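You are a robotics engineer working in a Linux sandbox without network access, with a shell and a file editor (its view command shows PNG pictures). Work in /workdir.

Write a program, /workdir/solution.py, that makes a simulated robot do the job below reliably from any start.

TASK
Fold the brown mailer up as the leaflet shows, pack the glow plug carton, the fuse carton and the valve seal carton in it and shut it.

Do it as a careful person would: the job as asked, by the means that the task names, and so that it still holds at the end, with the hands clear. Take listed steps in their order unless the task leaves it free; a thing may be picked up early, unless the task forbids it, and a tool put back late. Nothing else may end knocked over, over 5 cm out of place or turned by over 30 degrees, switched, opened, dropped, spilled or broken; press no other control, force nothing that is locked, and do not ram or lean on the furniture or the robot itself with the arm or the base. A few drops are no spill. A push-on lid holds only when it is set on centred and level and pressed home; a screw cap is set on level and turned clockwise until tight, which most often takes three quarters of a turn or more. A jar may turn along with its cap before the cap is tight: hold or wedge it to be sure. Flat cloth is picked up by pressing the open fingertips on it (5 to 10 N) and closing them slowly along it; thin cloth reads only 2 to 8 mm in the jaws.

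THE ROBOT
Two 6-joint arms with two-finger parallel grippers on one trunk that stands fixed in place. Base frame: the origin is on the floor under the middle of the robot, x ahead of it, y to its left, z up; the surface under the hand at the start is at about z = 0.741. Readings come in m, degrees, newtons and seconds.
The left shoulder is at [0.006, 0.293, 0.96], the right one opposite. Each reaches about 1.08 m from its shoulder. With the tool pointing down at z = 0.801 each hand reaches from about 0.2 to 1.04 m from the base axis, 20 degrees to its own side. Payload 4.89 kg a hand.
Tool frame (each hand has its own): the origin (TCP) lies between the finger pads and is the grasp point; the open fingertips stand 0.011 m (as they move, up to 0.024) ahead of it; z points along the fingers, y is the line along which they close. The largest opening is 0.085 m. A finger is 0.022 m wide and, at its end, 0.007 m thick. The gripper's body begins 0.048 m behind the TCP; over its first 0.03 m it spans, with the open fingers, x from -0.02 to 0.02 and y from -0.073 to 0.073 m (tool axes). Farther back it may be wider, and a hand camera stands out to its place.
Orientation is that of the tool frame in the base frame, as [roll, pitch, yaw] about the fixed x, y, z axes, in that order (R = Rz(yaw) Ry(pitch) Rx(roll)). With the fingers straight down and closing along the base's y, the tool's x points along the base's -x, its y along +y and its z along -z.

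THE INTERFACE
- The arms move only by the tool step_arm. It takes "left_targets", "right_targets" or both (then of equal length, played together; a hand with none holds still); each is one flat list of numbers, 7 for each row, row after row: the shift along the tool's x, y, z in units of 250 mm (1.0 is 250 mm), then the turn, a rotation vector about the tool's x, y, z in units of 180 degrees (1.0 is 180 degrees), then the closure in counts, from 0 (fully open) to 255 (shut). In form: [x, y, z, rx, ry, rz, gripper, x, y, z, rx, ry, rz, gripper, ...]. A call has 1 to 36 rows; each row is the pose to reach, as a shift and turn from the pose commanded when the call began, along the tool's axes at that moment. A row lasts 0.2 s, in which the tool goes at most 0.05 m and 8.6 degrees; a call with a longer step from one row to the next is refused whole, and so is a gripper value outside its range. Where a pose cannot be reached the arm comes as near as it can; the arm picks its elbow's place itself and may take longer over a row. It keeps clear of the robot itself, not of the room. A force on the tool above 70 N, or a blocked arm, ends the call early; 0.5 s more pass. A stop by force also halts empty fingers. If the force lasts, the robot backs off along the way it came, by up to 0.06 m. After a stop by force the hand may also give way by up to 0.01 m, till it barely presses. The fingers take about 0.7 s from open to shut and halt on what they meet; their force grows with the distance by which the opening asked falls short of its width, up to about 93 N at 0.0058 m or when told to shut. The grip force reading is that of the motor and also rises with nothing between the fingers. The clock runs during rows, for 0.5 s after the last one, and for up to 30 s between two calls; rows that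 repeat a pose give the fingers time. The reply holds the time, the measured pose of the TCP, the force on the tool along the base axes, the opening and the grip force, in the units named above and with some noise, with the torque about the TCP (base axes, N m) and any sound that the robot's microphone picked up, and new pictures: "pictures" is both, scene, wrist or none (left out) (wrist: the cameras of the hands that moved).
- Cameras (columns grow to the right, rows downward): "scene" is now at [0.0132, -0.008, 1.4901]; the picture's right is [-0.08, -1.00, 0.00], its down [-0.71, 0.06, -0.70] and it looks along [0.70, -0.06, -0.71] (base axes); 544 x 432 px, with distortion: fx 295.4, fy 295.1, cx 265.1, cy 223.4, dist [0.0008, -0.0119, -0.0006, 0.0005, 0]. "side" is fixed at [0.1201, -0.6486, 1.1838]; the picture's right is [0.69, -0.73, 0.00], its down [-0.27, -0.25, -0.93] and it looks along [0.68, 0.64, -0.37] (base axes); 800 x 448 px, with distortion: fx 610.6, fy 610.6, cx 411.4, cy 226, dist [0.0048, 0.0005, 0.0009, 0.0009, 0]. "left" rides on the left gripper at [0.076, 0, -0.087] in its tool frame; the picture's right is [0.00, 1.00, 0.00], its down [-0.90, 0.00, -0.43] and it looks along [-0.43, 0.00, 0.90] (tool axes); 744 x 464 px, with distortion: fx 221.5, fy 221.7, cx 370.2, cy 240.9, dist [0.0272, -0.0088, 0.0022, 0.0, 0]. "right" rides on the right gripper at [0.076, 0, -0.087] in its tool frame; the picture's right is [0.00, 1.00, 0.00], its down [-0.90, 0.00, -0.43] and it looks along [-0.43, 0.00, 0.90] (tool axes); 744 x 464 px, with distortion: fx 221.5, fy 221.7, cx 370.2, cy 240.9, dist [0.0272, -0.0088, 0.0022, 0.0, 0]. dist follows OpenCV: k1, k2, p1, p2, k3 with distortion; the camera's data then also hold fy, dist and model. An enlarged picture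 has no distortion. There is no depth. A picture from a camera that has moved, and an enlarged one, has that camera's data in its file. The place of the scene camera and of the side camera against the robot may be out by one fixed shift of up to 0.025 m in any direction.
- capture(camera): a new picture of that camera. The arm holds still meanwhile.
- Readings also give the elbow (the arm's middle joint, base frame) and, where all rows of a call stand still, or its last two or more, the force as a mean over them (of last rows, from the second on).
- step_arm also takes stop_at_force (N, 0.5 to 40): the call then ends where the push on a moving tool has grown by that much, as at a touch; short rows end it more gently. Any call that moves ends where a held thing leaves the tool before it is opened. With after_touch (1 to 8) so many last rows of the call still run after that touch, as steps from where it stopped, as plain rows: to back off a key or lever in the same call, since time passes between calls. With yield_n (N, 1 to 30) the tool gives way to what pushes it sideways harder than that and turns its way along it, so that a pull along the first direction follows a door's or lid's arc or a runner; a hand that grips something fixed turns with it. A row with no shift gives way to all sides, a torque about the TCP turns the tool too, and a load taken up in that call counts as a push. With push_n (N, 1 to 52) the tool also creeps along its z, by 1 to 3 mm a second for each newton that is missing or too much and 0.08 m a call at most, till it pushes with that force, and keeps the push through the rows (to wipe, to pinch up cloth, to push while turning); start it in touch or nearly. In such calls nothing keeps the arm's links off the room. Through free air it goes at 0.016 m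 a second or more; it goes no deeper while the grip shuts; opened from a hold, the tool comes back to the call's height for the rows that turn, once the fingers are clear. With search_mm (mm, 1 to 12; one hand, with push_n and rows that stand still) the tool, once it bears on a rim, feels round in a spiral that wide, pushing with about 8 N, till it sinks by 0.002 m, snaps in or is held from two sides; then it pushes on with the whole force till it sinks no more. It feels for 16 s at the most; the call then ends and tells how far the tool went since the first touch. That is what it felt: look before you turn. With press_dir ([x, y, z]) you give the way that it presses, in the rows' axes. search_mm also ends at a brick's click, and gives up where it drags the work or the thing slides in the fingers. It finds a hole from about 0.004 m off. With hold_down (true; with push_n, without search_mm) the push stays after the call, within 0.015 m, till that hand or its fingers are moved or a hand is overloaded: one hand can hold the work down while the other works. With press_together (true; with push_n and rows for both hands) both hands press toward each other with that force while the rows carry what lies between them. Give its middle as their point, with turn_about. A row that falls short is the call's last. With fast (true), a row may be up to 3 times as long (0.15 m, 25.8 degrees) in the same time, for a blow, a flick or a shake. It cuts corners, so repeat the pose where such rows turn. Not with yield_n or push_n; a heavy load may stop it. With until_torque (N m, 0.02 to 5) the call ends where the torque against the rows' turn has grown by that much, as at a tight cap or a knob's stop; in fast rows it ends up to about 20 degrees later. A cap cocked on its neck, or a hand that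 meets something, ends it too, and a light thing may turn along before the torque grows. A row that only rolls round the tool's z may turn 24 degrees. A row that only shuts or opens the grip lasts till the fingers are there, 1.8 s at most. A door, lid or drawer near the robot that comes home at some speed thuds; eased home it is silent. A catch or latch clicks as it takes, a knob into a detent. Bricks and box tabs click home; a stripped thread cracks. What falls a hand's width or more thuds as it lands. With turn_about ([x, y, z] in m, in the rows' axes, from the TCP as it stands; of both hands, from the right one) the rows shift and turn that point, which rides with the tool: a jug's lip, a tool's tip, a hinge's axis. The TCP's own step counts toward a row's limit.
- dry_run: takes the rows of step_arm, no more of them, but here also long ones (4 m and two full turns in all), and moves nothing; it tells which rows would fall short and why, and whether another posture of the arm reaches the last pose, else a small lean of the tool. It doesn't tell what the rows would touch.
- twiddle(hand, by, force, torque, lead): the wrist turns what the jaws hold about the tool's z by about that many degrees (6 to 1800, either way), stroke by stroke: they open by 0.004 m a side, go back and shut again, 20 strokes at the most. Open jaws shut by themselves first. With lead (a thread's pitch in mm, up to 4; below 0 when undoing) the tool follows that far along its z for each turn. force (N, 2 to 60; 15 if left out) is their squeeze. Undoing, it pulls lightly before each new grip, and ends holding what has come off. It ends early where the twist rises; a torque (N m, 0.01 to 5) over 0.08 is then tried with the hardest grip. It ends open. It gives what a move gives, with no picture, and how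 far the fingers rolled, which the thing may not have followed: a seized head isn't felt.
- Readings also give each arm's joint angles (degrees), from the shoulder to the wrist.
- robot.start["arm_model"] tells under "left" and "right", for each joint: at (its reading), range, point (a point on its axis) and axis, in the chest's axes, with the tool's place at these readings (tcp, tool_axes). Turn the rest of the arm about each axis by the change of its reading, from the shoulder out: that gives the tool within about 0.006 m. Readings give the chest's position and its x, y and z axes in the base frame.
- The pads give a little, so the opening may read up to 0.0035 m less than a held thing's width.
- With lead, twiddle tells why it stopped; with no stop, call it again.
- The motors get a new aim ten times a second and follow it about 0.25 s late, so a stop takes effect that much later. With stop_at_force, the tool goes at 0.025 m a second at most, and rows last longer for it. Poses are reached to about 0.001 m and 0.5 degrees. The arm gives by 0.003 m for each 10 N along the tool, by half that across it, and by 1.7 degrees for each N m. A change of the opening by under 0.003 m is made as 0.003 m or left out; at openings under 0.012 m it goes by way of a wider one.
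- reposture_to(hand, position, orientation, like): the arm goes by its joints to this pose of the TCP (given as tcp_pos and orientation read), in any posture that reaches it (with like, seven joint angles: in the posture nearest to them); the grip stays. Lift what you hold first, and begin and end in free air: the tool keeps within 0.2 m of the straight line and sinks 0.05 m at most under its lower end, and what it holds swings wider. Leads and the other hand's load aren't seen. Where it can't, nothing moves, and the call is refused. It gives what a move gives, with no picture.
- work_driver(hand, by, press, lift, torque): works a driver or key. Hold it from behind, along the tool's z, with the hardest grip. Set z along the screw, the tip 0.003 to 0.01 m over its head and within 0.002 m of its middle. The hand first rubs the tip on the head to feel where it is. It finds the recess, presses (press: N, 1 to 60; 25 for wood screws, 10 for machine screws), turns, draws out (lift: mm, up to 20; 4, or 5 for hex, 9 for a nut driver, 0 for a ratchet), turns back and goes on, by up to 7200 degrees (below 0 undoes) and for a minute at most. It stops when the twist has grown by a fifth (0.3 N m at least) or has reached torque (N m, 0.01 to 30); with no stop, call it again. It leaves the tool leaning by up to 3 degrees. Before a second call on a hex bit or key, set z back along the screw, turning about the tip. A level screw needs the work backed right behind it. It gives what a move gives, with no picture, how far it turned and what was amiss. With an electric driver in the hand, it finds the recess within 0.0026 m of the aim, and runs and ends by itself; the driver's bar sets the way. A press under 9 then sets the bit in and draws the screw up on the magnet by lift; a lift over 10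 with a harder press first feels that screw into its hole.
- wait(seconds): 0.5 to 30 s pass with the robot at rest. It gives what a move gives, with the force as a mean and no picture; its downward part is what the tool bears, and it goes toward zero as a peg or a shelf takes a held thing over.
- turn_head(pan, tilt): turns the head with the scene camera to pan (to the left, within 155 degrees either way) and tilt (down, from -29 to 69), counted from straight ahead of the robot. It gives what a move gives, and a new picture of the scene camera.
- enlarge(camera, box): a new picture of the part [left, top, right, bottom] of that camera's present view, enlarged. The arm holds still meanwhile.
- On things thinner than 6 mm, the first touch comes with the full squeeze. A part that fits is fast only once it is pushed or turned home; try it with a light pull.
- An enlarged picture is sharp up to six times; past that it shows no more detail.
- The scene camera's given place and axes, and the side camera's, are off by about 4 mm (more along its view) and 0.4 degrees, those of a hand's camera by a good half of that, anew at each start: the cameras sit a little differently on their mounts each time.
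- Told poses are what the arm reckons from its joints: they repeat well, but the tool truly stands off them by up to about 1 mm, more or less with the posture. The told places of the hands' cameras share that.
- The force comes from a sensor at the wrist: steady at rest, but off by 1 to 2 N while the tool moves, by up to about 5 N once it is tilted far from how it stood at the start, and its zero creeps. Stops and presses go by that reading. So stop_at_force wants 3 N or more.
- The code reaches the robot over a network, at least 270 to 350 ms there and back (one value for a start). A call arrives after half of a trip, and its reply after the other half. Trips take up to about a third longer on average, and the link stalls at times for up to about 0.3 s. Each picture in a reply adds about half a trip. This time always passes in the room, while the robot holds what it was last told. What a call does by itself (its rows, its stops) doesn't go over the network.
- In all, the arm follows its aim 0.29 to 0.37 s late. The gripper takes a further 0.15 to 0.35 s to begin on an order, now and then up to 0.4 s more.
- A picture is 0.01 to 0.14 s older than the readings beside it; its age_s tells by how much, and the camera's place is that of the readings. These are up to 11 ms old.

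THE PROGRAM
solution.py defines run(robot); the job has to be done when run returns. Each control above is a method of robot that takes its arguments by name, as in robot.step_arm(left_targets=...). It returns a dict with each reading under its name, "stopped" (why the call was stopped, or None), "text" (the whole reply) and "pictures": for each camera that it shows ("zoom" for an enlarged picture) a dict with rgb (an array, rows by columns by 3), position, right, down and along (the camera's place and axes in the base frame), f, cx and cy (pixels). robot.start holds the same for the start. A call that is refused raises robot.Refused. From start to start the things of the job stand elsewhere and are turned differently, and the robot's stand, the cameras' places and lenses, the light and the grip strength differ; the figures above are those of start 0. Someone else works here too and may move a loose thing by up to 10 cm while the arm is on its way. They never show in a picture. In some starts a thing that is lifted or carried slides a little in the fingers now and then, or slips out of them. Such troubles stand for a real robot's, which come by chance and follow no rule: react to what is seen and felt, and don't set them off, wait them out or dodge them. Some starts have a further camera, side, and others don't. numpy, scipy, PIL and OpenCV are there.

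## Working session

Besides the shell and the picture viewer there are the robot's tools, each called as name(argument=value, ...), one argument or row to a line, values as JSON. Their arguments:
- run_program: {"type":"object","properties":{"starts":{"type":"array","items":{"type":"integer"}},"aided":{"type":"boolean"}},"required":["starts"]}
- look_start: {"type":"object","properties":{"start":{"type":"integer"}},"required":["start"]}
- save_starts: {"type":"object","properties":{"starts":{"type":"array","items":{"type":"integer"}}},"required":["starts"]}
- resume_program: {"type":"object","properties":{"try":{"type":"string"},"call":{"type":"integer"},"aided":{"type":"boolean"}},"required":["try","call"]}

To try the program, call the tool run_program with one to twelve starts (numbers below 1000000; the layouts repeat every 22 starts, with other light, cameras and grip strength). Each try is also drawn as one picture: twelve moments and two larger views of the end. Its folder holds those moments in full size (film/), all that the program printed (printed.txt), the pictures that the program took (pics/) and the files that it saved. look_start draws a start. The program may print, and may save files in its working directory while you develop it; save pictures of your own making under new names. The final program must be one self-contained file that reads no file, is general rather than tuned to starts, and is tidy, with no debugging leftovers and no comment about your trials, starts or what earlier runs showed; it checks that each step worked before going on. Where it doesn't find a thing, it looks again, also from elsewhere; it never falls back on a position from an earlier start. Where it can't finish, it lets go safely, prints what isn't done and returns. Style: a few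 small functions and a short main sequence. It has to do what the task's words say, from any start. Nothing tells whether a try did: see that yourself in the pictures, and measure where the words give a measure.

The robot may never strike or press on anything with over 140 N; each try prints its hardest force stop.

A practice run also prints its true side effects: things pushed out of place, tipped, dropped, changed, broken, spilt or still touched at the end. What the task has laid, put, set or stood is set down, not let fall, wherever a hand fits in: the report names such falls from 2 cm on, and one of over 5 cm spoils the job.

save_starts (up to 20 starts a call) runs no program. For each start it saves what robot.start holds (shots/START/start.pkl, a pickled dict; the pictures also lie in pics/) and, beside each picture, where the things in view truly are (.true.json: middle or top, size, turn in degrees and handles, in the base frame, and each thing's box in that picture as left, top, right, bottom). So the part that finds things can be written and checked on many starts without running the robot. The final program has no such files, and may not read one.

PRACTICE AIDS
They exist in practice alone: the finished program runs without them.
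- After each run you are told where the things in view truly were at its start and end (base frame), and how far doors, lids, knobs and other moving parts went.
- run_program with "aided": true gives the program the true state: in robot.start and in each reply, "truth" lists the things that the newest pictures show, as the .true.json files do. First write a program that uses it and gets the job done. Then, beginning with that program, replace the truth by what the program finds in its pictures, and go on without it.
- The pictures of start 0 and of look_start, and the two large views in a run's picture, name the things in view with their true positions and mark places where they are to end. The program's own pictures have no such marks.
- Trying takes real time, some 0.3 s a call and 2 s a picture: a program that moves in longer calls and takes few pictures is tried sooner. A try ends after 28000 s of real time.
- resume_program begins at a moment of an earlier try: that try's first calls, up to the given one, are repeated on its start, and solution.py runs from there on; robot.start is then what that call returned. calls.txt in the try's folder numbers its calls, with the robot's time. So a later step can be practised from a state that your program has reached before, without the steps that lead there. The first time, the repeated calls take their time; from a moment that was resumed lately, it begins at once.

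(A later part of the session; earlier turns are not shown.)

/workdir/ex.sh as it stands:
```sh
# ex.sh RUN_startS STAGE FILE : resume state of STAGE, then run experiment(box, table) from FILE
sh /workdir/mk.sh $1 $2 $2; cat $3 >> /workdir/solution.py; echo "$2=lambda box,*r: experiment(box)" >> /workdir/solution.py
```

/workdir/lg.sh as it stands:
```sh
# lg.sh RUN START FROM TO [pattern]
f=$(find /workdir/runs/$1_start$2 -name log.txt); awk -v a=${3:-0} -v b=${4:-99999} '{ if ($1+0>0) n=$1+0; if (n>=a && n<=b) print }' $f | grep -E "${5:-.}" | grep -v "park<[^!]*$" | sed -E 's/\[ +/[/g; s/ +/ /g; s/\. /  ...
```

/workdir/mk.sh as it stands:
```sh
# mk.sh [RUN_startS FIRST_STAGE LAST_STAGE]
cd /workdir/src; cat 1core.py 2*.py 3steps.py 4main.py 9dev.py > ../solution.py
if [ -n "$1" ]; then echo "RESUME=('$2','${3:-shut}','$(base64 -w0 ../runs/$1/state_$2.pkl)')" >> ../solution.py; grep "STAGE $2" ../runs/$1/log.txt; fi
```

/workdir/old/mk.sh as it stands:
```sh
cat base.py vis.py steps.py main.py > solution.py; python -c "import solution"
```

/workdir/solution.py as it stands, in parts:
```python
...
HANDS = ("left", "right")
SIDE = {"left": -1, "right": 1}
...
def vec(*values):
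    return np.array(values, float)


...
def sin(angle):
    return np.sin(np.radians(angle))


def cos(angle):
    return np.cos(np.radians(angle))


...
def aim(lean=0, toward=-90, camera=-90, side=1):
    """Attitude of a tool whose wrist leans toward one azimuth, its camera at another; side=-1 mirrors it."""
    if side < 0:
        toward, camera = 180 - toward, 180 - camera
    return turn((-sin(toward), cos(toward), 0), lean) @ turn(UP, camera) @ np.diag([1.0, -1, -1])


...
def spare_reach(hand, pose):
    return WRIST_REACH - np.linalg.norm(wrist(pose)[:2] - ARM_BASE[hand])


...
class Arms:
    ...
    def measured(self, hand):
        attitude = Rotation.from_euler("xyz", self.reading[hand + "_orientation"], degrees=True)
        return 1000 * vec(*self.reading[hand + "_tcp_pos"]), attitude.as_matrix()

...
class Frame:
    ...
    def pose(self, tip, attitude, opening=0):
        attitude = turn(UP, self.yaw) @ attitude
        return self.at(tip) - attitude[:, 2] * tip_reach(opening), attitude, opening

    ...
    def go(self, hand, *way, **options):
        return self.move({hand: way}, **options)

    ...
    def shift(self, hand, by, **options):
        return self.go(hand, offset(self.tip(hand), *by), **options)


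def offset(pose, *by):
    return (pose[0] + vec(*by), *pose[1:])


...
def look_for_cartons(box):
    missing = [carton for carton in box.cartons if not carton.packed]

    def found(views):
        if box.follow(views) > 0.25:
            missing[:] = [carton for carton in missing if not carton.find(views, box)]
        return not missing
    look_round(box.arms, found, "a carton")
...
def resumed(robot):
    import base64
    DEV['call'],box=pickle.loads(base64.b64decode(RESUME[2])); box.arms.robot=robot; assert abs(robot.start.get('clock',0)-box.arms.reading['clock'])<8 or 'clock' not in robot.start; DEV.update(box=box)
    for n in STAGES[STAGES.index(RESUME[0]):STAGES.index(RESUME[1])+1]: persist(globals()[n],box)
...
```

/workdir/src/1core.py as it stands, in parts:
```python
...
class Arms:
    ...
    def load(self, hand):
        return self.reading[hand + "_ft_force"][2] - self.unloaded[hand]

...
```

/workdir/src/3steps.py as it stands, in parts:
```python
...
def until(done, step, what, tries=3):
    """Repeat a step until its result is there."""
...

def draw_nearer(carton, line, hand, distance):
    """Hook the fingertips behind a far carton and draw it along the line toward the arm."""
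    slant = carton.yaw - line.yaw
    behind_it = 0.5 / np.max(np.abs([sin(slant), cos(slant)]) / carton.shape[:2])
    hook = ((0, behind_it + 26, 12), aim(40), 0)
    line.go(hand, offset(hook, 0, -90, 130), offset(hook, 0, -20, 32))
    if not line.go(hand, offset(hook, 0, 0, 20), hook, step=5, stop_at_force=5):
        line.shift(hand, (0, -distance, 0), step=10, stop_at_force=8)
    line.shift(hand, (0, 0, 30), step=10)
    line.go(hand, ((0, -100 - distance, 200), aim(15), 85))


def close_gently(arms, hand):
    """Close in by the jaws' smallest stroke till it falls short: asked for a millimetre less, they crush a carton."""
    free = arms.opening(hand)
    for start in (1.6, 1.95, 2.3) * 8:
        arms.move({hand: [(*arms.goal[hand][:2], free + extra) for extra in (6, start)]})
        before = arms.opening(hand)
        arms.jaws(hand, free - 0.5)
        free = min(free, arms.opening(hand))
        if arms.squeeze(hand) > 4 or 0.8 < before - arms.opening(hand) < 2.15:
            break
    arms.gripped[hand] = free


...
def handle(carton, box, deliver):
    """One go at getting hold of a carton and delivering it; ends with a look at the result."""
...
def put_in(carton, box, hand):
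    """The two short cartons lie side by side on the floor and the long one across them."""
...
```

run_program(
  starts=[136,139,146,148],
  aided=true,
)

```text
start 136: the program ran to its end; ended at 901 s after 440 calls; force stops 0; side effects: none; picture: runs/067_start136/film.png
truly, at the start (base frame, m): brown mailer middle [0.765, 0.032, 0.751], turned -93.0 degrees; glow plug carton middle [0.708, 0.433, 0.758], turned 84.0 degrees; brown mailer inside top [0.769, 0.031, 0.753], turned -93.0 degrees; fuse carton middle [0.626, -0.299, 0.757], turned -164.0 degrees; valve seal carton middle [0.644, -0.181, 0.759], turned 166.0 degrees; brown mailer right front ear middle [0.669, -0.083, 0.751], turned to -0.0 degrees (shut 90.0, open 0.0); brown mailer right inner wall middle [0.753, -0.176, 0.751], turned to 0.0 degrees (shut 90.0, open 0.0); brown mailer right wall top middle [0.755, -0.139, 0.751], turned to 0.0 degrees (shut 90.0, open 0.0); brown mailer left front ear middle [0.682, 0.157, 0.751], turned to -0.0 degrees (shut 90.0, open 0.0); brown mailer left inner wall middle [0.777, 0.239, 0.751], turned to 0.0 degrees (shut 90.0, open 0.0); brown mailer right outer wall middle [0.758, -0.101, 0.751], turned to -0.0 degrees (shut 90.0, open 0.0); brown mailer left wall top middle [0.775, 0.202, 0.751], turned to 0.0 degrees (shut 90.0, open 0.0); brown mailer left outer wall middle [0.772, 0.164, 0.751], turned to -0.0 degrees (shut 90.0, open 0.0); brown mailer front wall middle [0.674, 0.037, 0.751], turned to 0.0 degrees (shut 90.0, open 0.0); brown mailer right back ear middle [0.848, -0.093, 0.751], turned to 0.0 degrees (shut 90.0, open 0.0); brown mailer left back ear middle [0.861, 0.146, 0.751], turned to 0.0 degrees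 (shut 90.0, open 0.0)
truly, at the end (base frame, m): brown mailer middle [0.668, 0.168, 0.751], turned -90.0 degrees; glow plug carton middle [0.657, 0.18, 0.779], turned -90.0 degrees; brown mailer inside top [0.672, 0.168, 0.753], turned -90.0 degrees; fuse carton middle [0.673, 0.128, 0.76], turned 179.0 degrees; valve seal carton middle [0.673, 0.2, 0.762], turned 178.0 degrees; brown mailer left wall top middle [0.668, 0.263, 0.82], turned to 85.9 degrees (shut 90.0, open 0.0); brown mailer right wall top middle [0.668, 0.073, 0.821], turned to 76.1 degrees (shut 90.0, open 0.0); brown mailer left front ear middle [0.637, 0.263, 0.785], turned to 89.5 degrees (shut 90.0, open 0.0); brown mailer left outer wall middle [0.668, 0.267, 0.786], turned to 89.6 degrees (shut 90.0, open 0.0); brown mailer right front ear middle [0.636, 0.073, 0.785], turned to 89.5 degrees (shut 90.0, open 0.0); brown mailer right outer wall middle [0.668, 0.07, 0.786], turned to 89.8 degrees (shut 90.0, open 0.0); brown mailer left inner wall middle [0.668, 0.259, 0.787], turned to 93.5 degrees (shut 90.0, open 0.0); brown mailer left lid wing middle [0.67, 0.252, 0.793], turned to 97.4 degrees (shut 90.0, open 0.0); brown mailer right inner wall middle [0.668, 0.077, 0.788], turned to 103.2 degrees (shut 90.0, open 0.0); brown mailer right lid wing middle [0.67, 0.085, 0.793], turned to 98.1 degrees (shut 90.0, open 0.0); brown mailer left back ear middle [0.699, 0.263, 0.784], turned to 89.5 degrees (shut 90.0, open 0.0)
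truly, parts that move: brown mailer right front ear turns from 90 (shut) to 0 (open) degrees: -0 at the start, -0 to 151 on the way, 89.5 at the end; brown mailer right inner wall turns from 90 (shut) to 0 (open) degrees: 0 at the start, 0 to 111.6 on the way, 103.2 at the end; brown mailer right wall top turns from 90 (shut) to 0 (open) degrees: 0 at the start, 0 to 80.7 on the way, 76.1 at the end; brown mailer left front ear turns from 90 (shut) to 0 (open) degrees: -0 at the start, -0 to 149.7 on the way, 89.5 at the end; brown mailer left inner wall turns from 90 (shut) to 0 (open) degrees: 0 at the start, 0 to 109.5 on the way, 93.5 at the end; brown mailer right outer wall turns from 90 (shut) to 0 (open) degrees: -0 at the start, -0 to 90.3 on the way, 89.8 at the end; brown mailer left wall top turns from 90 (shut) to 0 (open) degrees: 0 at the start, 0 to 90.3 on the way, 85.9 at the end; brown mailer left outer wall turns from 90 (shut) to 0 (open) degrees: -0 at the start, -0 to 90.3 on the way, 89.6 at the end
shut 440 [1.6 1.7 0.8] tf=83

start 139: the program ran to its end; ended at 951 s after 468 calls; force stops 0; side effects: none; picture: runs/067_start139/film.png
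truly, at the start (base frame, m): brown mailer middle [0.756, 0.078, 0.735], turned -116.0 degrees; glow plug carton middle [0.684, 0.424, 0.743], turned 146.0 degrees; brown mailer inside top [0.76, 0.076, 0.736], turned -116.0 degrees; fuse carton middle [0.923, -0.281, 0.741], turned -173.0 degrees; valve seal carton middle [0.717, -0.209, 0.742], turned 163.0 degrees; brown mailer left front ear middle [0.729, 0.225, 0.735], turned to -0.0 degrees (shut 90.0, open 0.0); brown mailer right inner wall middle [0.664, -0.109, 0.735], turned to 0.0 degrees (shut 90.0, open 0.0); brown mailer right wall top middle [0.681, -0.075, 0.735], turned to 0.0 degrees (shut 90.0, open 0.0); brown mailer left inner wall middle [0.848, 0.264, 0.735], turned to 0.0 degrees (shut 90.0, open 0.0); brown mailer left wall top middle [0.832, 0.231, 0.735], turned to 0.0 degrees (shut 90.0, open 0.0); brown mailer left outer wall middle [0.815, 0.197, 0.735], turned to -0.0 degrees (shut 90.0, open 0.0); brown mailer right outer wall middle [0.697, -0.042, 0.735], turned to -0.0 degrees (shut 90.0, open 0.0); brown mailer front wall middle [0.675, 0.118, 0.735], turned to 0.0 degrees (shut 90.0, open 0.0); brown mailer right back ear middle [0.783, -0.07, 0.735], turned to 0.0 degrees (shut 90.0, open 0.0); brown mailer right front ear middle [0.623, 0.01, 0.735], turned to -0.0 degrees (shut 90.0, open 0.0); brown mailer right lid wing middle [0.868, -0.103, 0.735], turned to 0.0 degrees (shut 90.0, open 0.0)
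truly, at the end (base frame, m): brown mailer middle [0.695, 0.174, 0.735], turned -91.0 degrees; glow plug carton middle [0.681, 0.177, 0.763], turned 90.0 degrees; brown mailer inside top [0.699, 0.174, 0.736], turned -91.0 degrees; fuse carton middle [0.698, 0.135, 0.744], turned 179.0 degrees; valve seal carton middle [0.699, 0.209, 0.745], turned 178.0 degrees; brown mailer left wall top middle [0.696, 0.269, 0.804], turned to 85.5 degrees (shut 90.0, open 0.0); brown mailer right wall top middle [0.694, 0.079, 0.804], turned to 84.4 degrees (shut 90.0, open 0.0); brown mailer left front ear middle [0.664, 0.27, 0.768], turned to 89.5 degrees (shut 90.0, open 0.0); brown mailer left outer wall middle [0.696, 0.273, 0.769], turned to 89.6 degrees (shut 90.0, open 0.0); brown mailer right front ear middle [0.662, 0.08, 0.768], turned to 89.5 degrees (shut 90.0, open 0.0); brown mailer right outer wall middle [0.694, 0.076, 0.769], turned to 89.6 degrees (shut 90.0, open 0.0); brown mailer left inner wall middle [0.696, 0.266, 0.77], turned to 93.9 degrees (shut 90.0, open 0.0); brown mailer left lid wing middle [0.697, 0.258, 0.776], turned to 97.5 degrees (shut 90.0, open 0.0); brown mailer right inner wall middle [0.694, 0.083, 0.77], turned to 95.0 degrees (shut 90.0, open 0.0); brown mailer right lid wing middle [0.695, 0.09, 0.776], turned to 96.7 degrees (shut 90.0, open 0.0); brown mailer left back ear middle [0.727, 0.269, 0.767], turned to 89.5 degrees (shut 90.0, open 0.0)
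truly, parts that move: brown mailer left front ear turns from 90 (shut) to 0 (open) degrees: -0 at the start, -0 to 152.6 on the way, 89.5 at the end; brown mailer right inner wall turns from 90 (shut) to 0 (open) degrees: 0 at the start, 0 to 110.6 on the way, 95 at the end; brown mailer right wall top turns from 90 (shut) to 0 (open) degrees: 0 at the start, 0 to 87.9 on the way, 84.4 at the end; brown mailer left inner wall turns from 90 (shut) to 0 (open) degrees: 0 at the start, 0 to 108.9 on the way, 93.9 at the end; brown mailer left wall top turns from 90 (shut) to 0 (open) degrees: 0 at the start, 0 to 87.4 on the way, 85.5 at the end; brown mailer left outer wall turns from 90 (shut) to 0 (open) degrees: -0 at the start, -0 to 91 on the way, 89.6 at the end; brown mailer right outer wall turns from 90 (shut) to 0 (open) degrees: -0 at the start, -0 to 90.3 on the way, 89.6 at the end; brown mailer front wall turns from 90 (shut) to 0 (open) degrees: 0 at the start, -3.9 to 131.4 on the way, 89.4 at the end
shut 468 [1.3 1.6 0.7] tf=84

start 146: the program ran to its end; ended at 999 s after 478 calls; force stops 0; side effects: none; picture: runs/067_start146/film.png
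truly, at the start (base frame, m): brown mailer middle [0.868, 0.075, 0.741], turned 60.0 degrees; glow plug carton middle [0.846, 0.332, 0.748], turned -77.0 degrees; brown mailer inside top [0.864, 0.077, 0.742], turned 60.0 degrees; fuse carton middle [0.764, -0.259, 0.748], turned -75.0 degrees; valve seal carton middle [0.956, -0.307, 0.748], turned -37.0 degrees; brown mailer tuck flap middle [0.637, 0.208, 0.741], turned to -0.0 degrees (shut 90.0, open 0.0); brown mailer left inner wall middle [0.764, -0.105, 0.741], turned to 0.0 degrees (shut 90.0, open 0.0); brown mailer lid middle [0.711, 0.166, 0.741], turned to -0.0 degrees (shut 90.0, open 0.0); brown mailer right lid wing middle [0.768, 0.263, 0.741], turned to 0.0 degrees (shut 90.0, open 0.0); brown mailer left wall top middle [0.782, -0.073, 0.741], turned to 0.0 degrees (shut 90.0, open 0.0); brown mailer left lid wing middle [0.655, 0.068, 0.741], turned to 0.0 degrees (shut 90.0, open 0.0); brown mailer back wall middle [0.789, 0.121, 0.741], turned to -0.0 degrees (shut 90.0, open 0.0); brown mailer left outer wall middle [0.801, -0.04, 0.741], turned to -0.0 degrees (shut 90.0, open 0.0); brown mailer left front ear middle [0.885, -0.073, 0.741], turned to -0.0 degrees (shut 90.0, open 0.0); brown mailer right back ear middle [0.85, 0.224, 0.741], turned to 0.0 degrees (shut 90.0, open 0.0); brown mailer left back ear middle [0.73, 0.016, 0.741], turned to 0.0 degrees (shut 90.0, open 0.0)
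truly, at the end (base frame, m): brown mailer middle [0.71, 0.177, 0.741], turned -90.0 degrees; glow plug carton middle [0.697, 0.181, 0.769], turned -90.0 degrees; brown mailer inside top [0.714, 0.177, 0.742], turned -90.0 degrees; fuse carton middle [0.712, 0.136, 0.751], turned -1.0 degrees; valve seal carton middle [0.714, 0.212, 0.751], turned -1.0 degrees; brown mailer left wall top middle [0.71, 0.272, 0.81], turned to 86.9 degrees (shut 90.0, open 0.0); brown mailer right wall top middle [0.71, 0.082, 0.81], turned to 83.1 degrees (shut 90.0, open 0.0); brown mailer left front ear middle [0.679, 0.272, 0.774], turned to 89.5 degrees (shut 90.0, open 0.0); brown mailer left outer wall middle [0.71, 0.276, 0.776], turned to 89.6 degrees (shut 90.0, open 0.0); brown mailer right front ear middle [0.679, 0.082, 0.774], turned to 89.5 degrees (shut 90.0, open 0.0); brown mailer right outer wall middle [0.71, 0.079, 0.776], turned to 89.6 degrees (shut 90.0, open 0.0); brown mailer left inner wall middle [0.71, 0.269, 0.776], turned to 92.5 degrees (shut 90.0, open 0.0); brown mailer left lid wing middle [0.712, 0.261, 0.782], turned to 97.2 degrees (shut 90.0, open 0.0); brown mailer right inner wall middle [0.71, 0.086, 0.777], turned to 96.3 degrees (shut 90.0, open 0.0); brown mailer right lid wing middle [0.712, 0.094, 0.782], turned to 98.0 degrees (shut 90.0, open 0.0); brown mailer left back ear middle [0.741, 0.272, 0.774], turned to 89.5 degrees (shut 90.0, open 0.0)
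truly, parts that move: brown mailer tuck flap turns from 90 (shut) to 0 (open) degrees: -0 at the start, -0.2 to 112.7 on the way, 88.2 at the end; brown mailer left inner wall turns from 90 (shut) to 0 (open) degrees: 0 at the start, 0 to 108.8 on the way, 92.5 at the end; brown mailer lid turns from 90 (shut) to 0 (open) degrees: -0 at the start, -21.6 to 91.5 on the way, 91.4 at the end; brown mailer right lid wing turns from 90 (shut) to 0 (open) degrees: 0 at the start, 0 to 167.6 on the way, 98 at the end; brown mailer left wall top turns from 90 (shut) to 0 (open) degrees: 0 at the start, 0 to 88.3 on the way, 86.9 at the end; brown mailer left lid wing turns from 90 (shut) to 0 (open) degrees: 0 at the start, -0.5 to 166.4 on the way, 97.2 at the end; brown mailer back wall turns from 90 (shut) to 0 (open) degrees: -0 at the start, -0.6 to 143.6 on the way, 90.9 at the end; brown mailer left outer wall turns from 90 (shut) to 0 (open) degrees: -0 at the start, -0 to 90.3 on the way, 89.6 at the end
shut 478 [2.  1.7 0.8] l=101

start 148: the program ran to its end; ended at 1166 s after 513 calls; force stops 0; side effects: none; picture: runs/067_start148/film.png
truly, at the start (base frame, m): brown mailer middle [0.81, -0.209, 0.738], turned 135.0 degrees; glow plug carton middle [0.834, 0.135, 0.746], turned -128.0 degrees; brown mailer inside top [0.807, -0.212, 0.739], turned 135.0 degrees; fuse carton middle [0.796, -0.557, 0.745], turned -92.0 degrees; valve seal carton middle [1.021, -0.54, 0.745], turned 58.0 degrees; brown mailer right inner wall middle [0.663, -0.062, 0.738], turned to 0.0 degrees (shut 90.0, open 0.0); brown mailer right wall top middle [0.689, -0.088, 0.738], turned to -0.0 degrees (shut 90.0, open 0.0); brown mailer tuck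 flap middle [0.622, -0.397, 0.738], turned to -0.0 degrees (shut 90.0, open 0.0); brown mailer right outer wall middle [0.716, -0.115, 0.738], turned to -0.0 degrees (shut 90.0, open 0.0); brown mailer right front ear middle [0.789, -0.06, 0.738], turned to -0.0 degrees (shut 90.0, open 0.0); brown mailer right back ear middle [0.662, -0.187, 0.738], turned to 0.0 degrees (shut 90.0, open 0.0); brown mailer lid middle [0.683, -0.336, 0.738], turned to -0.0 degrees (shut 90.0, open 0.0); brown mailer left lid wing middle [0.763, -0.416, 0.738], turned to 0.0 degrees (shut 90.0, open 0.0); brown mailer right lid wing middle [0.603, -0.257, 0.738], turned to 0.0 degrees (shut 90.0, open 0.0)
truly, at the end (base frame, m): brown mailer middle [0.741, -0.076, 0.738], turned -97.0 degrees; glow plug carton middle [0.843, 0.257, 0.746], turned 174.0 degrees; brown mailer inside top [0.745, -0.076, 0.739], turned -97.0 degrees; fuse carton middle [0.796, -0.557, 0.745], turned -92.0 degrees; valve seal carton middle [1.086, -0.599, 0.745], turned 60.0 degrees; brown mailer right lid wing middle [0.785, -0.195, 0.862], turned to 1.2 degrees (shut 90.0, open 0.0); brown mailer left lid wing middle [0.813, 0.029, 0.862], turned to -0.5 degrees (shut 90.0, open 0.0); brown mailer right wall top middle [0.73, -0.17, 0.807], turned to 86.3 degrees (shut 90.0, open 0.0); brown mailer left wall top middle [0.753, 0.019, 0.807], turned to 91.1 degrees (shut 90.0, open 0.0); brown mailer right outer wall middle [0.729, -0.174, 0.773], turned to 89.6 degrees (shut 90.0, open 0.0); brown mailer left front ear middle [0.721, 0.022, 0.771], turned to 89.5 degrees (shut 90.0, open 0.0); brown mailer right front ear middle [0.698, -0.167, 0.771], turned to 89.5 degrees (shut 90.0, open 0.0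); brown mailer right inner wall middle [0.73, -0.167, 0.773], turned to 93.1 degrees (shut 90.0, open 0.0); brown mailer left outer wall middle [0.753, 0.022, 0.773], turned to 89.6 degrees (shut 90.0, open 0.0); brown mailer right back ear middle [0.761, -0.174, 0.771], turned to 89.5 degrees (shut 90.0, open 0.0); brown mailer left inner wall middle [0.752, 0.015, 0.773], turned to 88.3 degrees (shut 90.0, open 0.0)
truly, parts that move: brown mailer right inner wall turns from 90 (shut) to 0 (open) degrees: 0 at the start, -0.1 to 110.3 on the way, 93.1 at the end; brown mailer right wall top turns from 90 (shut) to 0 (open) degrees: -0 at the start, -0.1 to 87.4 on the way, 86.3 at the end; brown mailer tuck flap turns from 90 (shut) to 0 (open) degrees: -0 at the start, -0 to 1.4 on the way, 1.1 at the end; brown mailer right outer wall turns from 90 (shut) to 0 (open) degrees: -0 at the start, -0 to 90.6 on the way, 89.6 at the end; brown mailer right front ear turns from 90 (shut) to 0 (open) degrees: -0 at the start, -0 to 151.3 on the way, 89.5 at the end; brown mailer right back ear turns from 90 (shut) to 0 (open) degrees: 0 at the start, -20.8 to 150.3 on the way, 89.5 at the end; brown mailer lid turns from 90 (shut) to 0 (open) degrees: -0 at the start, -8.3 to 8.6 on the way, -0.8 at the end; brown mailer left lid wing turns from 90 (shut) to 0 (open) degrees: 0 at the start, -0.5 to 0.9 on the way, -0.5 at the end
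Trying again, since the valve seal carton is not packed.
Trying again, since the valve seal carton is not packed.
Not done: packing the cartons, shutting the mailer (the valve seal carton is not packed).
pack 513 [1.7 2.7 0.8] l=0 tf=0 llw=0 rlw=0
```

```bash
cd /workdir && n=$(grep -m1 "STAGE pack" runs/067_start148/log.txt | cut -d' ' -f1); sh lg.sh 067 148 $n $((n+36)) . 200; sh lg.sh 067 148 64 130 "LOOK|STOP" 150; sh lg.sh 067 136 0 999 "latch" 170 | head -12
```

```text
280 LOOK close_left_side<close_sides q0.52 moved [-1.1 -0.6] 0.3 err [-0.3 1 -0.1]
280 ==== STAGE pack
281 602s look_for_cartons<pack | l [-250.6 -213.4 333.6] F[-1 0 0] w85.2 g0 | r [145.2 -165.9 333.4] F[0 2 -1] w84.8 g0
284 LOOK look_for_cartons<pack q0.53 moved [0.2 1.2] -0.2 err [-0.2 2.2 -0.3]
 carton valve seal [422 331] 66 [45.4 65.6 16.5] q0.57 err [2.9 -0.7 0.9 -7.6 -0.4 -0.5]
 carton fuse [469 115] 98 [49 73.6 16.4] q0.61 err [-1.9 0.1 2.5 1 -1.4 -0.6]
 carton glow plug [-344 59] 1 [33 107.7 17.6] q0.64 err [2.1 -2.8 -0.1 2 -0.3 -1.4]
285 609s draw_nearer<handle | r [422.9 361.3 45.4] F[0 3 -1]
286 612s draw_nearer<handle | r [422.4 381.8 13 ] F[0 2 -1]
287 616s draw_nearer<handle | r [422.7 305.3 12.6] F[0 3 -1]
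288 618s draw_nearer<handle | r [422.6 305.3 42.5] F[0 3 -1]
289 620s draw_nearer<handle | r [423.3 154.3 199.5] F[0 1 -1] w85.2 g0
291 625s look_for_cartons<handle | l [-250.2 -215.7 333.8] F[0 -1 0] w85.2 g0 | r [145.5 -165.2 335 ] F[1 1 0] w85.2 g0
294 LOOK look_for_cartons<handle q0.53 moved [0 -0.1] 0.1 err [-0.1 2.1 -0.2]
 carton valve seal [473 402] 68 [46.6 66.2 16.5] q0.48 err [3 -0.3 1.1 -6.4 0.2 -0.5]
 carton fuse [469 114] 96 [48.3 73.7 16.4] q0.61 err [-1.4 0.2 0.8 0.3 -1.3 -0.6]
 carton glow plug [-344 60] 1 [33 108 17.6] q0.64 err [1.9 -2.9 0.1 2 0 -1.4]
295 633s draw_nearer<handle | r [473.6 432.5 43.5] F[0 2 -1]
296 635s draw_nearer<handle | r [475.2 437.1 39.6] F[0 2 -1] !! right hand out of reach, approached as far as the arm can: row 2 (row 2: joint 3 at its end (1 is at the shoulder); short by 0.004 m and
297 643s draw_nearer<handle | r [468.5 282.5 39.7] F[0 3 -1]
298 644s draw_nearer<handle | r [468.1 282.6 69.4] F[0 2 -1]
299 646s draw_nearer<handle | r [461.5 148.3 199.4] F[1 1 -1] w85.2 g0
301 651s look_for_cartons<handle | l [-250.5 -215.3 333.8] F[-1 -1 0] w85.2 g0 | r [146.7 -166.1 335.3] F[0 1 -1] w85.2 g0
304 LOOK look_for_cartons<handle q0.53 moved [0 0.1] -0.1 err [-0.1 2.2 -0.3]
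 carton valve seal [473 403] 68 [46.8 66.1 16.5] q0.49 err [2.8 -0.3 1.1 -6.2 0.1 -0.5]
 carton fuse [469 115] 96 [48.1 74 16.4] q0.61 err [-1.7 0.3 0.8 0.1 -1 -0.6]
 carton glow plug [-344 60] 1 [32.6 109.5 17.7] q0.64 err [2.1 -3.9 0 1.6 1.5 -1.3]
305 659s draw_nearer<handle | r [474 432.7 41.6] F[0 3 -1]
306 660s draw_nearer<handle | r [473.3 437.4 38.7] F[0 3 0] !! right hand out of reach, approached as far as the arm can: row 2 (row 2: joint 3 at its end (1 is at the shoulder); short by 0.004 m and 
307 667s draw_nearer<handle | r [466.5 283.5 39 ] F[0 3 -1]
308 669s draw_nearer<handle | r [466.6 283.4 68.9] F[1 2 -2]
309 671s draw_nearer<handle | r [461.6 148.7 199.6] F[1 2 -1] w85.2 g0
311 676s look_for_cartons<handle | l [-250 -215.8 333.8] F[-1 -1 0] w85.2 g0 | r [145.8 -166.4 333.3] F[0 2 -1] w85.2 g0
314 LOOK look_for_cartons<handle q0.53 moved [-0 -0.2] 0.1 err [-0.1 2.1 -0.2]
 carton valve seal [473 402] 68 [46.7 66.3 16.5] q0.49 err [2.8 -0.5 1.2 -6.3 0.3 -0.5]
 carton fuse [469 114] 98 [48.3 74.2 16.3] q0.61 err [-1.8 0.4 2.3 0.3 -0.8 -0.7]
 carton glow plug [-344 61] 1 [32.8 109.8 17.8] q0.64 err [2.1 -3.8 0.1 1.8 1.8 -1.2]
315 684s draw_nearer<handle | r [474.1 433.8 44.7] F[0 3 -1]
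316 685s draw_nearer<handle | r [474.6 437.5 42.7] F[0 2 -1] !! right hand out of reach, approached as far as the arm can: row 2 (row 2: joint 3 at its end (1 is at the shoulder); short by 0.004 m and
69 LOOK drag_blank<lay_at_edge q0.79 moved [0.7 10 ] 1.5 err [-1.7 -0 -0.1]
78 LOOK drag_blank<lay_at_edge q0.82 moved [3.9 2.5] -1.2 err [-1.5 -0.1 -0.1]
87 LOOK drag_blank<lay_at_edge q0.83 moved [-11.7 -2.5] -4.1 err [-1 0.6 -0 ]
96 LOOK drag_blank<lay_at_edge q0.71 moved [0.8 8.8] -2.5 err [-0.8 0.4 -0.1]
105 LOOK drag_blank<lay_at_edge q0.71 moved [1.6 2.8] -0.2 err [0 1.3 -0.1]
119 252s fold_back_wall<raise_walls | l [-28.8 -38.6 22.5] F[-1 -1 0] w80.4 g0 !! STOP stopped in row 3 (left hand): the held thing left the tool; the
125 LOOK fold_back_wall<raise_walls q0.62 moved [0.6 2.1] 6.2 err [-0 1.4 -0.1] bw=73/74 l=2/2 lbe=0/-7
195 430s latch_side<close_side | l [-96 1.6 60.5] F[0 0 7] w40.0 g0 | r [95.2 15.3 25.8] F[3 -1 1] w9.3 g58
196 432s latch_side<close_side | r [94.9 15.2 25.7] F[2 -1 0] w10.5 g1
197 434s latch_side<close_side | r [94.9 15.2 15.8] F[3 -1 8] w9.9 g2
198 436s latch_side<close_side | r [94.8 15.1 15.3] F[3 -1 13] w10.5 g2
199 437s latch_side<close_side | r [94.8 15.2 14.9] F[4 -2 18] w10.5 g3
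200 439s latch_side<close_side | r [95.5 15.2 14.2] F[5 -3 22] w9.6 g22 !! heard: click, click
201 441s latch_side<close_side | r [95.7 15.1 15.2] F[3 0 -1] w9.6 g22
202 442s latch_side<close_side | r [95 14.8 31.1] F[1 -1 1] w24.5 g0
203 444s latch_side<close_side | r [95 15.4 90.8] F[2 -1 1] w24.5 g0
223 484s latch_side<close_side | l [-92.2 15.3 26 ] F[6 1 5] w20.5 g45
224 486s latch_side<close_side | l [-92 14.9 26.7] F[1 3 3] w16.4 g34
225 489s latch_side<close_side | l [-92.9 15.7 25.1] F[2 -2 29] w15.5 g30
```

```bash
cd /workdir && python3 - <<'E'
import pickle,glob,numpy as np,json
s=pickle.load(open(sorted(glob.glob('shots/*/start.pkl'))[0],'rb'))
for h in('left','right'):
    m=s['arm_model'][h]; J=m['joints'] if 'joints' in m else m
    print(h,[(j['at'],j['range']) for j in J] if isinstance(J,list) else J)
B={'l':np.array((60,420)),'r':np.array((60,-420))}
for k in range(22):
    T={}
    for f in glob.glob(f'shots/{k}/pics/*.true.json')+glob.glob(f'shots/{k}/*.true.json'):
        d=json.load(open(f)); d=d if isinstance(d,list) else d.get('things',d)
        for t in d: T[t['name']]=t
    print(k,*[f"{n[0]}{np.round(np.array(t['centre'][:2])*1000).astype(int)}:{min(np.linalg.norm(np.array(t['centre'][:2])*1000-b) for b in B.values()):.0f}" for n,t in sorted(T.items()) if 'carton' in n],end='; ')
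E
sh lg.sh 067 136 223 260 "latch" 170 | cut -d' ' -f1,5- | head -30
```

```text
left {'at': [23.04, 14.73, 0.0, 82.11, 96.83, 89.99, 23.07], 'range': [[-170.0, 170.0], [-95.0, 112.0], [0.0, 0.0], [2.0, 164.0], [-66.0, 273.0], [-170.0, 170.0], [-175.0, 175.0]], 'point': [[0.06, 0.42, 0.0], [0.006, 0.293, 0.0], [0.006, 0.293, 0.0], [0.1567, 0.3713, 0.411], [0.5149, 0.2189, 0.3643], [0.4652, 0.1021, 0.3643], [0.5572, 0.0629, 0.2643]], 'axis': [[0.0, 0.0, -1.0], [0.3914, 0.9202, 0.0], [0.0, 0.0, 0.0], [0.3914, 0.9202, 0.0], [-0.3914, -0.9202, 0.0], [0.9202, -0.3914, -0.0001], [0.0002, 0.0001, 1.0]], 'slides': [False, False, False, False, False, False, False], 'tcp': [0.5571, 0.0629, 0.1223], 'tool_axes': [[-1.0, -0.0005, 0.0002], [-0.0005, 1.0, -0.0001], [-0.0002, -0.0001, -1.0]]}
right {'at': [-11.02, 7.21, 0.0, 92.95, 100.27, 89.96, -11.03], 'range': [[-170.0, 170.0], [-95.0, 112.0], [0.0, 0.0], [2.0, 164.0], [-66.0, 273.0], [-170.0, 170.0], [-175.0, 175.0]], 'point': [[0.06, -0.42, 0.0], [0.0864, -0.2845, 0.0], [0.0864, -0.2845, 0.0], [0.1137, -0.4233, 0.4216], [0.4924, -0.4971, 0.3525], [0.5167, -0.3725, 0.3525], [0.6151, -0.3915, 0.2527]], 'axis': [[0.0, 0.0, 1.0], [0.1912, 0.9815, 0.0], [0.0, 0.0, 0.0], [0.1912, 0.9815, 0.0], [-0.1912, -0.9815, 0.0], [-0.9815, 0.1912, -0.0019], [0.002, 0.0003, -1.0]], 'slides': [False, False, False, False, False, False, False], 'tcp': [0.6154, -0.3915, 0.1106], 'tool_axes': [[-1.0, -0.0001, -0.002], [-0.0001, 1.0, 0.0003], [0.002, 0.0003, -1.0]]}
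0 f[ 719 -392]:660 g[711 307]:661 v[ 875 -433]:815; 1 f[ 878 -226]:841 g[809 407]:749 v[ 935 -333]:879; 2 f[ 670 -374]:612 g[769 443]:709 v[ 858 -407]:798; 3 f[ 719 -311]:668 g[747 321]:694 v[ 881 -372]:822; 4 f[ 626 -299]:579 g[708 433]:648 v[ 644 -181]:631; 5 f[ 971 -281]:922 g[787 293]:738 v[ 954 -471]:895; 6 f[ 864 -173]:841 g[943 320]:889 v[ 694 -278]:650; 7 f[ 923 -281]:874 g[684 424]:624 v[ 717 -209]:690; 8 f[ 964 -242]:921 g[874 371]:815 v[ 785 -269]:741; 9 f[ 778 -270]:734 g[782 334]:727 v[ 893 -313]:840; 10 f[ 731 -212]:702 g[723 413]:663 v[ 914 -190]:884; 11 f[ 776 -338]:721 g[931 284]:882 v[ 628 -256]:591; 12 f[ 710 -464]:651 g[750 249]:711 v[ 843 -417]:783; 13 f[ 663 -216]:637 g[885 375]:826 v[ 932 -108]:926; 14 f[ 764 -259]:722 g[846 332]:791 v[ 956 -307]:903; 15 f[ 900 -389]:841 g[783 220]:750 v[ 720 -479]:663; 16 f[ 796 -557]:749 g[834 135]:825 v[1021 -540]:968; 17 f[ 642 -569]:601 g[772 214]:741 v[ 810 -537]:759; 18 f[ 952 -180]:924 g[792 327]:738 v[ 854 -315]:801; 19 f[ 907 -453]:848 g[943 173]:917 v[ 917 -569]:870; 20 f[ 952 -380]:893 g[949 365]:891 v[1042 -184]:1010; 21 f[ 728 -357]:671 g[700 256]:661 v[1036 -225]:995; 223 l [-92.2 15.3 26 ] F[6 1 5] w20.5 g45
224 l [-92 14.9 26.7] F[1 3 3] w16.4 g34
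225 l [-92.9 15.7 25.1] F[2 -2 29] w15.5 g30
226 l [-93.2 15.8 25.1] F[0 -5 38] w14.3 g29
227 l [-93.3 15.9 25.1] F[1 -3 44] w14.3 g28
228 l [-93.4 15.9 25.1] F[0 -3 49] w13.9 g26
229 l [-93.4 15.9 25 ] F[0 -6 54] w13.6 g25
230 l [-94.1 16.1 17.9] F[2 2 10] w11.2 g10
231 l [-95.6 16.4 23 ] F[1 2 -3] w9.3 g58
232 l [-95.1 16.8 23.2] F[2 3 2] w9.9 g1
233 l [-94.9 15.6 14.5] F[1 1 8] w9.9 g0 !! heard: click, click
234 l [-94.8 15.7 14.2] F[1 0 13] w9.9 g0
235 l [-94.4 16 13.5] F[3 3 18] w9.9 g0
236 l [-94.1 16 13.1] F[3 1 23] w9.9 g0 | r [96.4 -20 42.4] F[4 -4 8] w9.6 g50
237 l [-95.1 15.5 14.2] F[2 3 1] w9.9 g1
238 l [-95.3 15.4 29.8] F[1 2 2] w23.9 g0
239 l [-95.2 15.6 90.4] F[1 3 2] w23.9 g0
```

```bash
cd /workdir && python3 - <<'E'
import sys; sys.path.insert(0,'tmp'); from ed import *
cut('3steps.py','def draw_nearer(','def close_gently','''def draw_nearer(carton, line, hand, distance):
    """Hook the fingertips behind a far carton, with the camera on top, and draw it along the line toward the arm."""
    slant = carton.yaw - line.yaw
    tip = vec(0, 26 + 0.5 / np.max(np.abs([sin(slant), cos(slant)]) / carton.shape[:2]), 13)
    lean = np.clip(-spare_reach(hand, line.pose(tip, aim())) / 4, 30, 58)
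    hook, turning = (tip, aim(lean, -90, 80, -SIDE[hand])), ((0, -100 - distance, 200), aim(15, -90, 0, -SIDE[hand]))
    line.go(hand, turning, offset(hook, 0, -90, 130), offset(hook, 0, -20, 32))
    if not line.go(hand, offset(hook, 0, 0, 20), hook, step=5, stop_at_force=5) or line.tip(hand)[0][2] < 21:
        line.shift(hand, (0, -distance, 0), step=10, stop_at_force=8)
    line.shift(hand, (0, 0, 50), step=10)
    line.go(hand, turning)


''')
E
cat > tmp/e1.py <<'E'
def experiment(box):
    box.arms.reading=box.arms.robot.start; box.arms.goal={h:(*box.arms.measured(h),85) for h in HANDS}
    look_for_cartons(box); c=box.cartons[0]
    until(lambda: c.packed, lambda: handle(c, box, lambda hand: put_in(c, box, hand)),'no',tries=3)
E
sh ex.sh 067_start148 pack tmp/e1.py; sed -i 's/assert abs(robot.start.get/assert 1 or abs(robot.start.get/' solution.py
```

```text
280 ==== STAGE pack
359 ==== STAGE pack
438 ==== STAGE pack
```

resume_program(
  try="067_start148",
  call=291,
  aided=true,
)

```text
start 148: the program ran to its end; ended at 723 s after 45 calls; force stops 0; side effects: none; picture: runs/068_start148/film.png
truly, at the start (base frame, m): brown mailer middle [0.81, -0.209, 0.738], turned 135.0 degrees; glow plug carton middle [0.834, 0.135, 0.746], turned -128.0 degrees; brown mailer inside top [0.807, -0.212, 0.739], turned 135.0 degrees; fuse carton middle [0.796, -0.557, 0.745], turned -92.0 degrees; valve seal carton middle [1.021, -0.54, 0.745], turned 58.0 degrees; brown mailer right inner wall middle [0.663, -0.062, 0.738], turned to 0.0 degrees (shut 90.0, open 0.0); brown mailer right wall top middle [0.689, -0.088, 0.738], turned to -0.0 degrees (shut 90.0, open 0.0); brown mailer tuck flap middle [0.622, -0.397, 0.738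], turned to -0.0 degrees (shut 90.0, open 0.0); brown mailer right outer wall middle [0.716, -0.115, 0.738], turned to -0.0 degrees (shut 90.0, open 0.0); brown mailer right front ear middle [0.789, -0.06, 0.738], turned to -0.0 degrees (shut 90.0, open 0.0); brown mailer right back ear middle [0.662, -0.187, 0.738], turned to 0.0 degrees (shut 90.0, open 0.0); brown mailer lid middle [0.683, -0.336, 0.738], turned to -0.0 degrees (shut 90.0, open 0.0); brown mailer left lid wing middle [0.763, -0.416, 0.738], turned to 0.0 degrees (shut 90.0, open 0.0); brown mailer right lid wing middle [0.603, -0.257, 0.738], turned to 0.0 degrees (shut 90.0, open 0.0)
truly, at the end (base frame, m): brown mailer middle [0.741, -0.076, 0.738], turned -97.0 degrees; glow plug carton middle [0.843, 0.257, 0.746], turned 174.0 degrees; brown mailer inside top [0.745, -0.076, 0.739], turned -97.0 degrees; fuse carton middle [0.796, -0.557, 0.745], turned -92.0 degrees; valve seal carton middle [0.748, -0.042, 0.748], turned 172.0 degrees; brown mailer tuck flap middle [0.8, -0.083, 0.948], turned to 1.1 degrees (shut 90.0, open 0.0); brown mailer right lid wing middle [0.785, -0.195, 0.862], turned to 1.2 degrees (shut 90.0, open 0.0); brown mailer right wall top middle [0.73, -0.17, 0.807], turned to 86.3 degrees (shut 90.0, open 0.0); brown mailer right front ear middle [0.698, -0.167, 0.771], turned to 89.5 degrees (shut 90.0, open 0.0); brown mailer lid middle [0.799, -0.083, 0.862], turned to -0.8 degrees (shut 90.0, open 0.0); brown mailer right outer wall middle [0.729, -0.174, 0.773], turned to 89.6 degrees (shut 90.0, open 0.0); brown mailer right inner wall middle [0.73, -0.167, 0.773], turned to 93.1 degrees (shut 90.0, open 0.0); brown mailer front wall middle [0.685, -0.069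, 0.772], turned to 89.5 degrees (shut 90.0, open 0.0); brown mailer right back ear middle [0.761, -0.174, 0.771], turned to 89.5 degrees (shut 90.0, open 0.0); brown mailer left lid wing middle [0.813, 0.029, 0.862], turned to -0.5 degrees (shut 90.0, open 0.0); brown mailer left wall top middle [0.753, 0.019, 0.807], turned to 91.1 degrees (shut 90.0, open 0.0)
truly, parts that move: brown mailer right inner wall turns from 90 (shut) to 0 (open) degrees: 0 at the start, -0.1 to 110.3 on the way, 93.1 at the end; brown mailer right wall top turns from 90 (shut) to 0 (open) degrees: -0 at the start, -0.1 to 87.4 on the way, 86.3 at the end; brown mailer tuck flap turns from 90 (shut) to 0 (open) degrees: -0 at the start, -0 to 1.4 on the way, 1.1 at the end; brown mailer right outer wall turns from 90 (shut) to 0 (open) degrees: -0 at the start, -0 to 90.6 on the way, 89.6 at the end; brown mailer right front ear turns from 90 (shut) to 0 (open) degrees: -0 at the start, -0 to 151.3 on the way, 89.5 at the end; brown mailer right back ear turns from 90 (shut) to 0 (open) degrees: 0 at the start, -20.8 to 150.3 on the way, 89.5 at the end; brown mailer lid turns from 90 (shut) to 0 (open) degrees: -0 at the start, -8.3 to 8.6 on the way, -0.8 at the end; brown mailer left lid wing turns from 90 (shut) to 0 (open) degrees: 0 at the start, -0.5 to 0.9 on the way, -0.5 at the end
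None 325 [0. 0. 0.] l=1 tf=0 llw=0 rlw=0
```

```bash
cd /workdir && sh lg.sh 068 148 0 999 "draw|valve|STOP" 200
```

```text
 carton valve seal [472 402] 69 [46.9 66.2 16.6] q0.48 err [3 -0.9 1.4 -6.1 0.2 -0.4]
285 636s draw_nearer<handle | r [472.5 433.7 44.6] F[0 3 -1]
286 639s draw_nearer<handle | r [473.9 453.8 18 ] F[0 3 -1] !! STOP stopped in row 9 (right hand): the force on the tool changed by ASKED; the commanded pose now lies on the row's line, as far along a
287 646s draw_nearer<handle | r [466.6 299.5 18.4] F[0 4 -1]
288 648s draw_nearer<handle | r [466.6 299.6 68.1] F[0 3 -2]
289 652s draw_nearer<handle | r [460.7 149.3 200.6] F[0 1 0]
 carton valve seal [505 282] 142 [53 64.5 16.6] q0.43 err [-0.7 -1.5 -0.7 -0 -1.5 -0.4]
 carton valve seal [507 284] -38 [52.9 64.8 17.2] q0.66 err [0.5 -1.4 -0.1 -0.1 -1.2 0.2]
318 712s set_down<put_in | r [-34.2 2.7 12 ] F[0 1 0] w53.2 g4 !! STOP stopped in row 11 (right hand): the force on the tool changed by ASKED; the commanded pose now lies on the row's line, as far alo
 carton valve seal area in box 224
```

```bash
cd /workdir && sh mk.sh && cp -r src old/src_069
```

```text
(no output)
```

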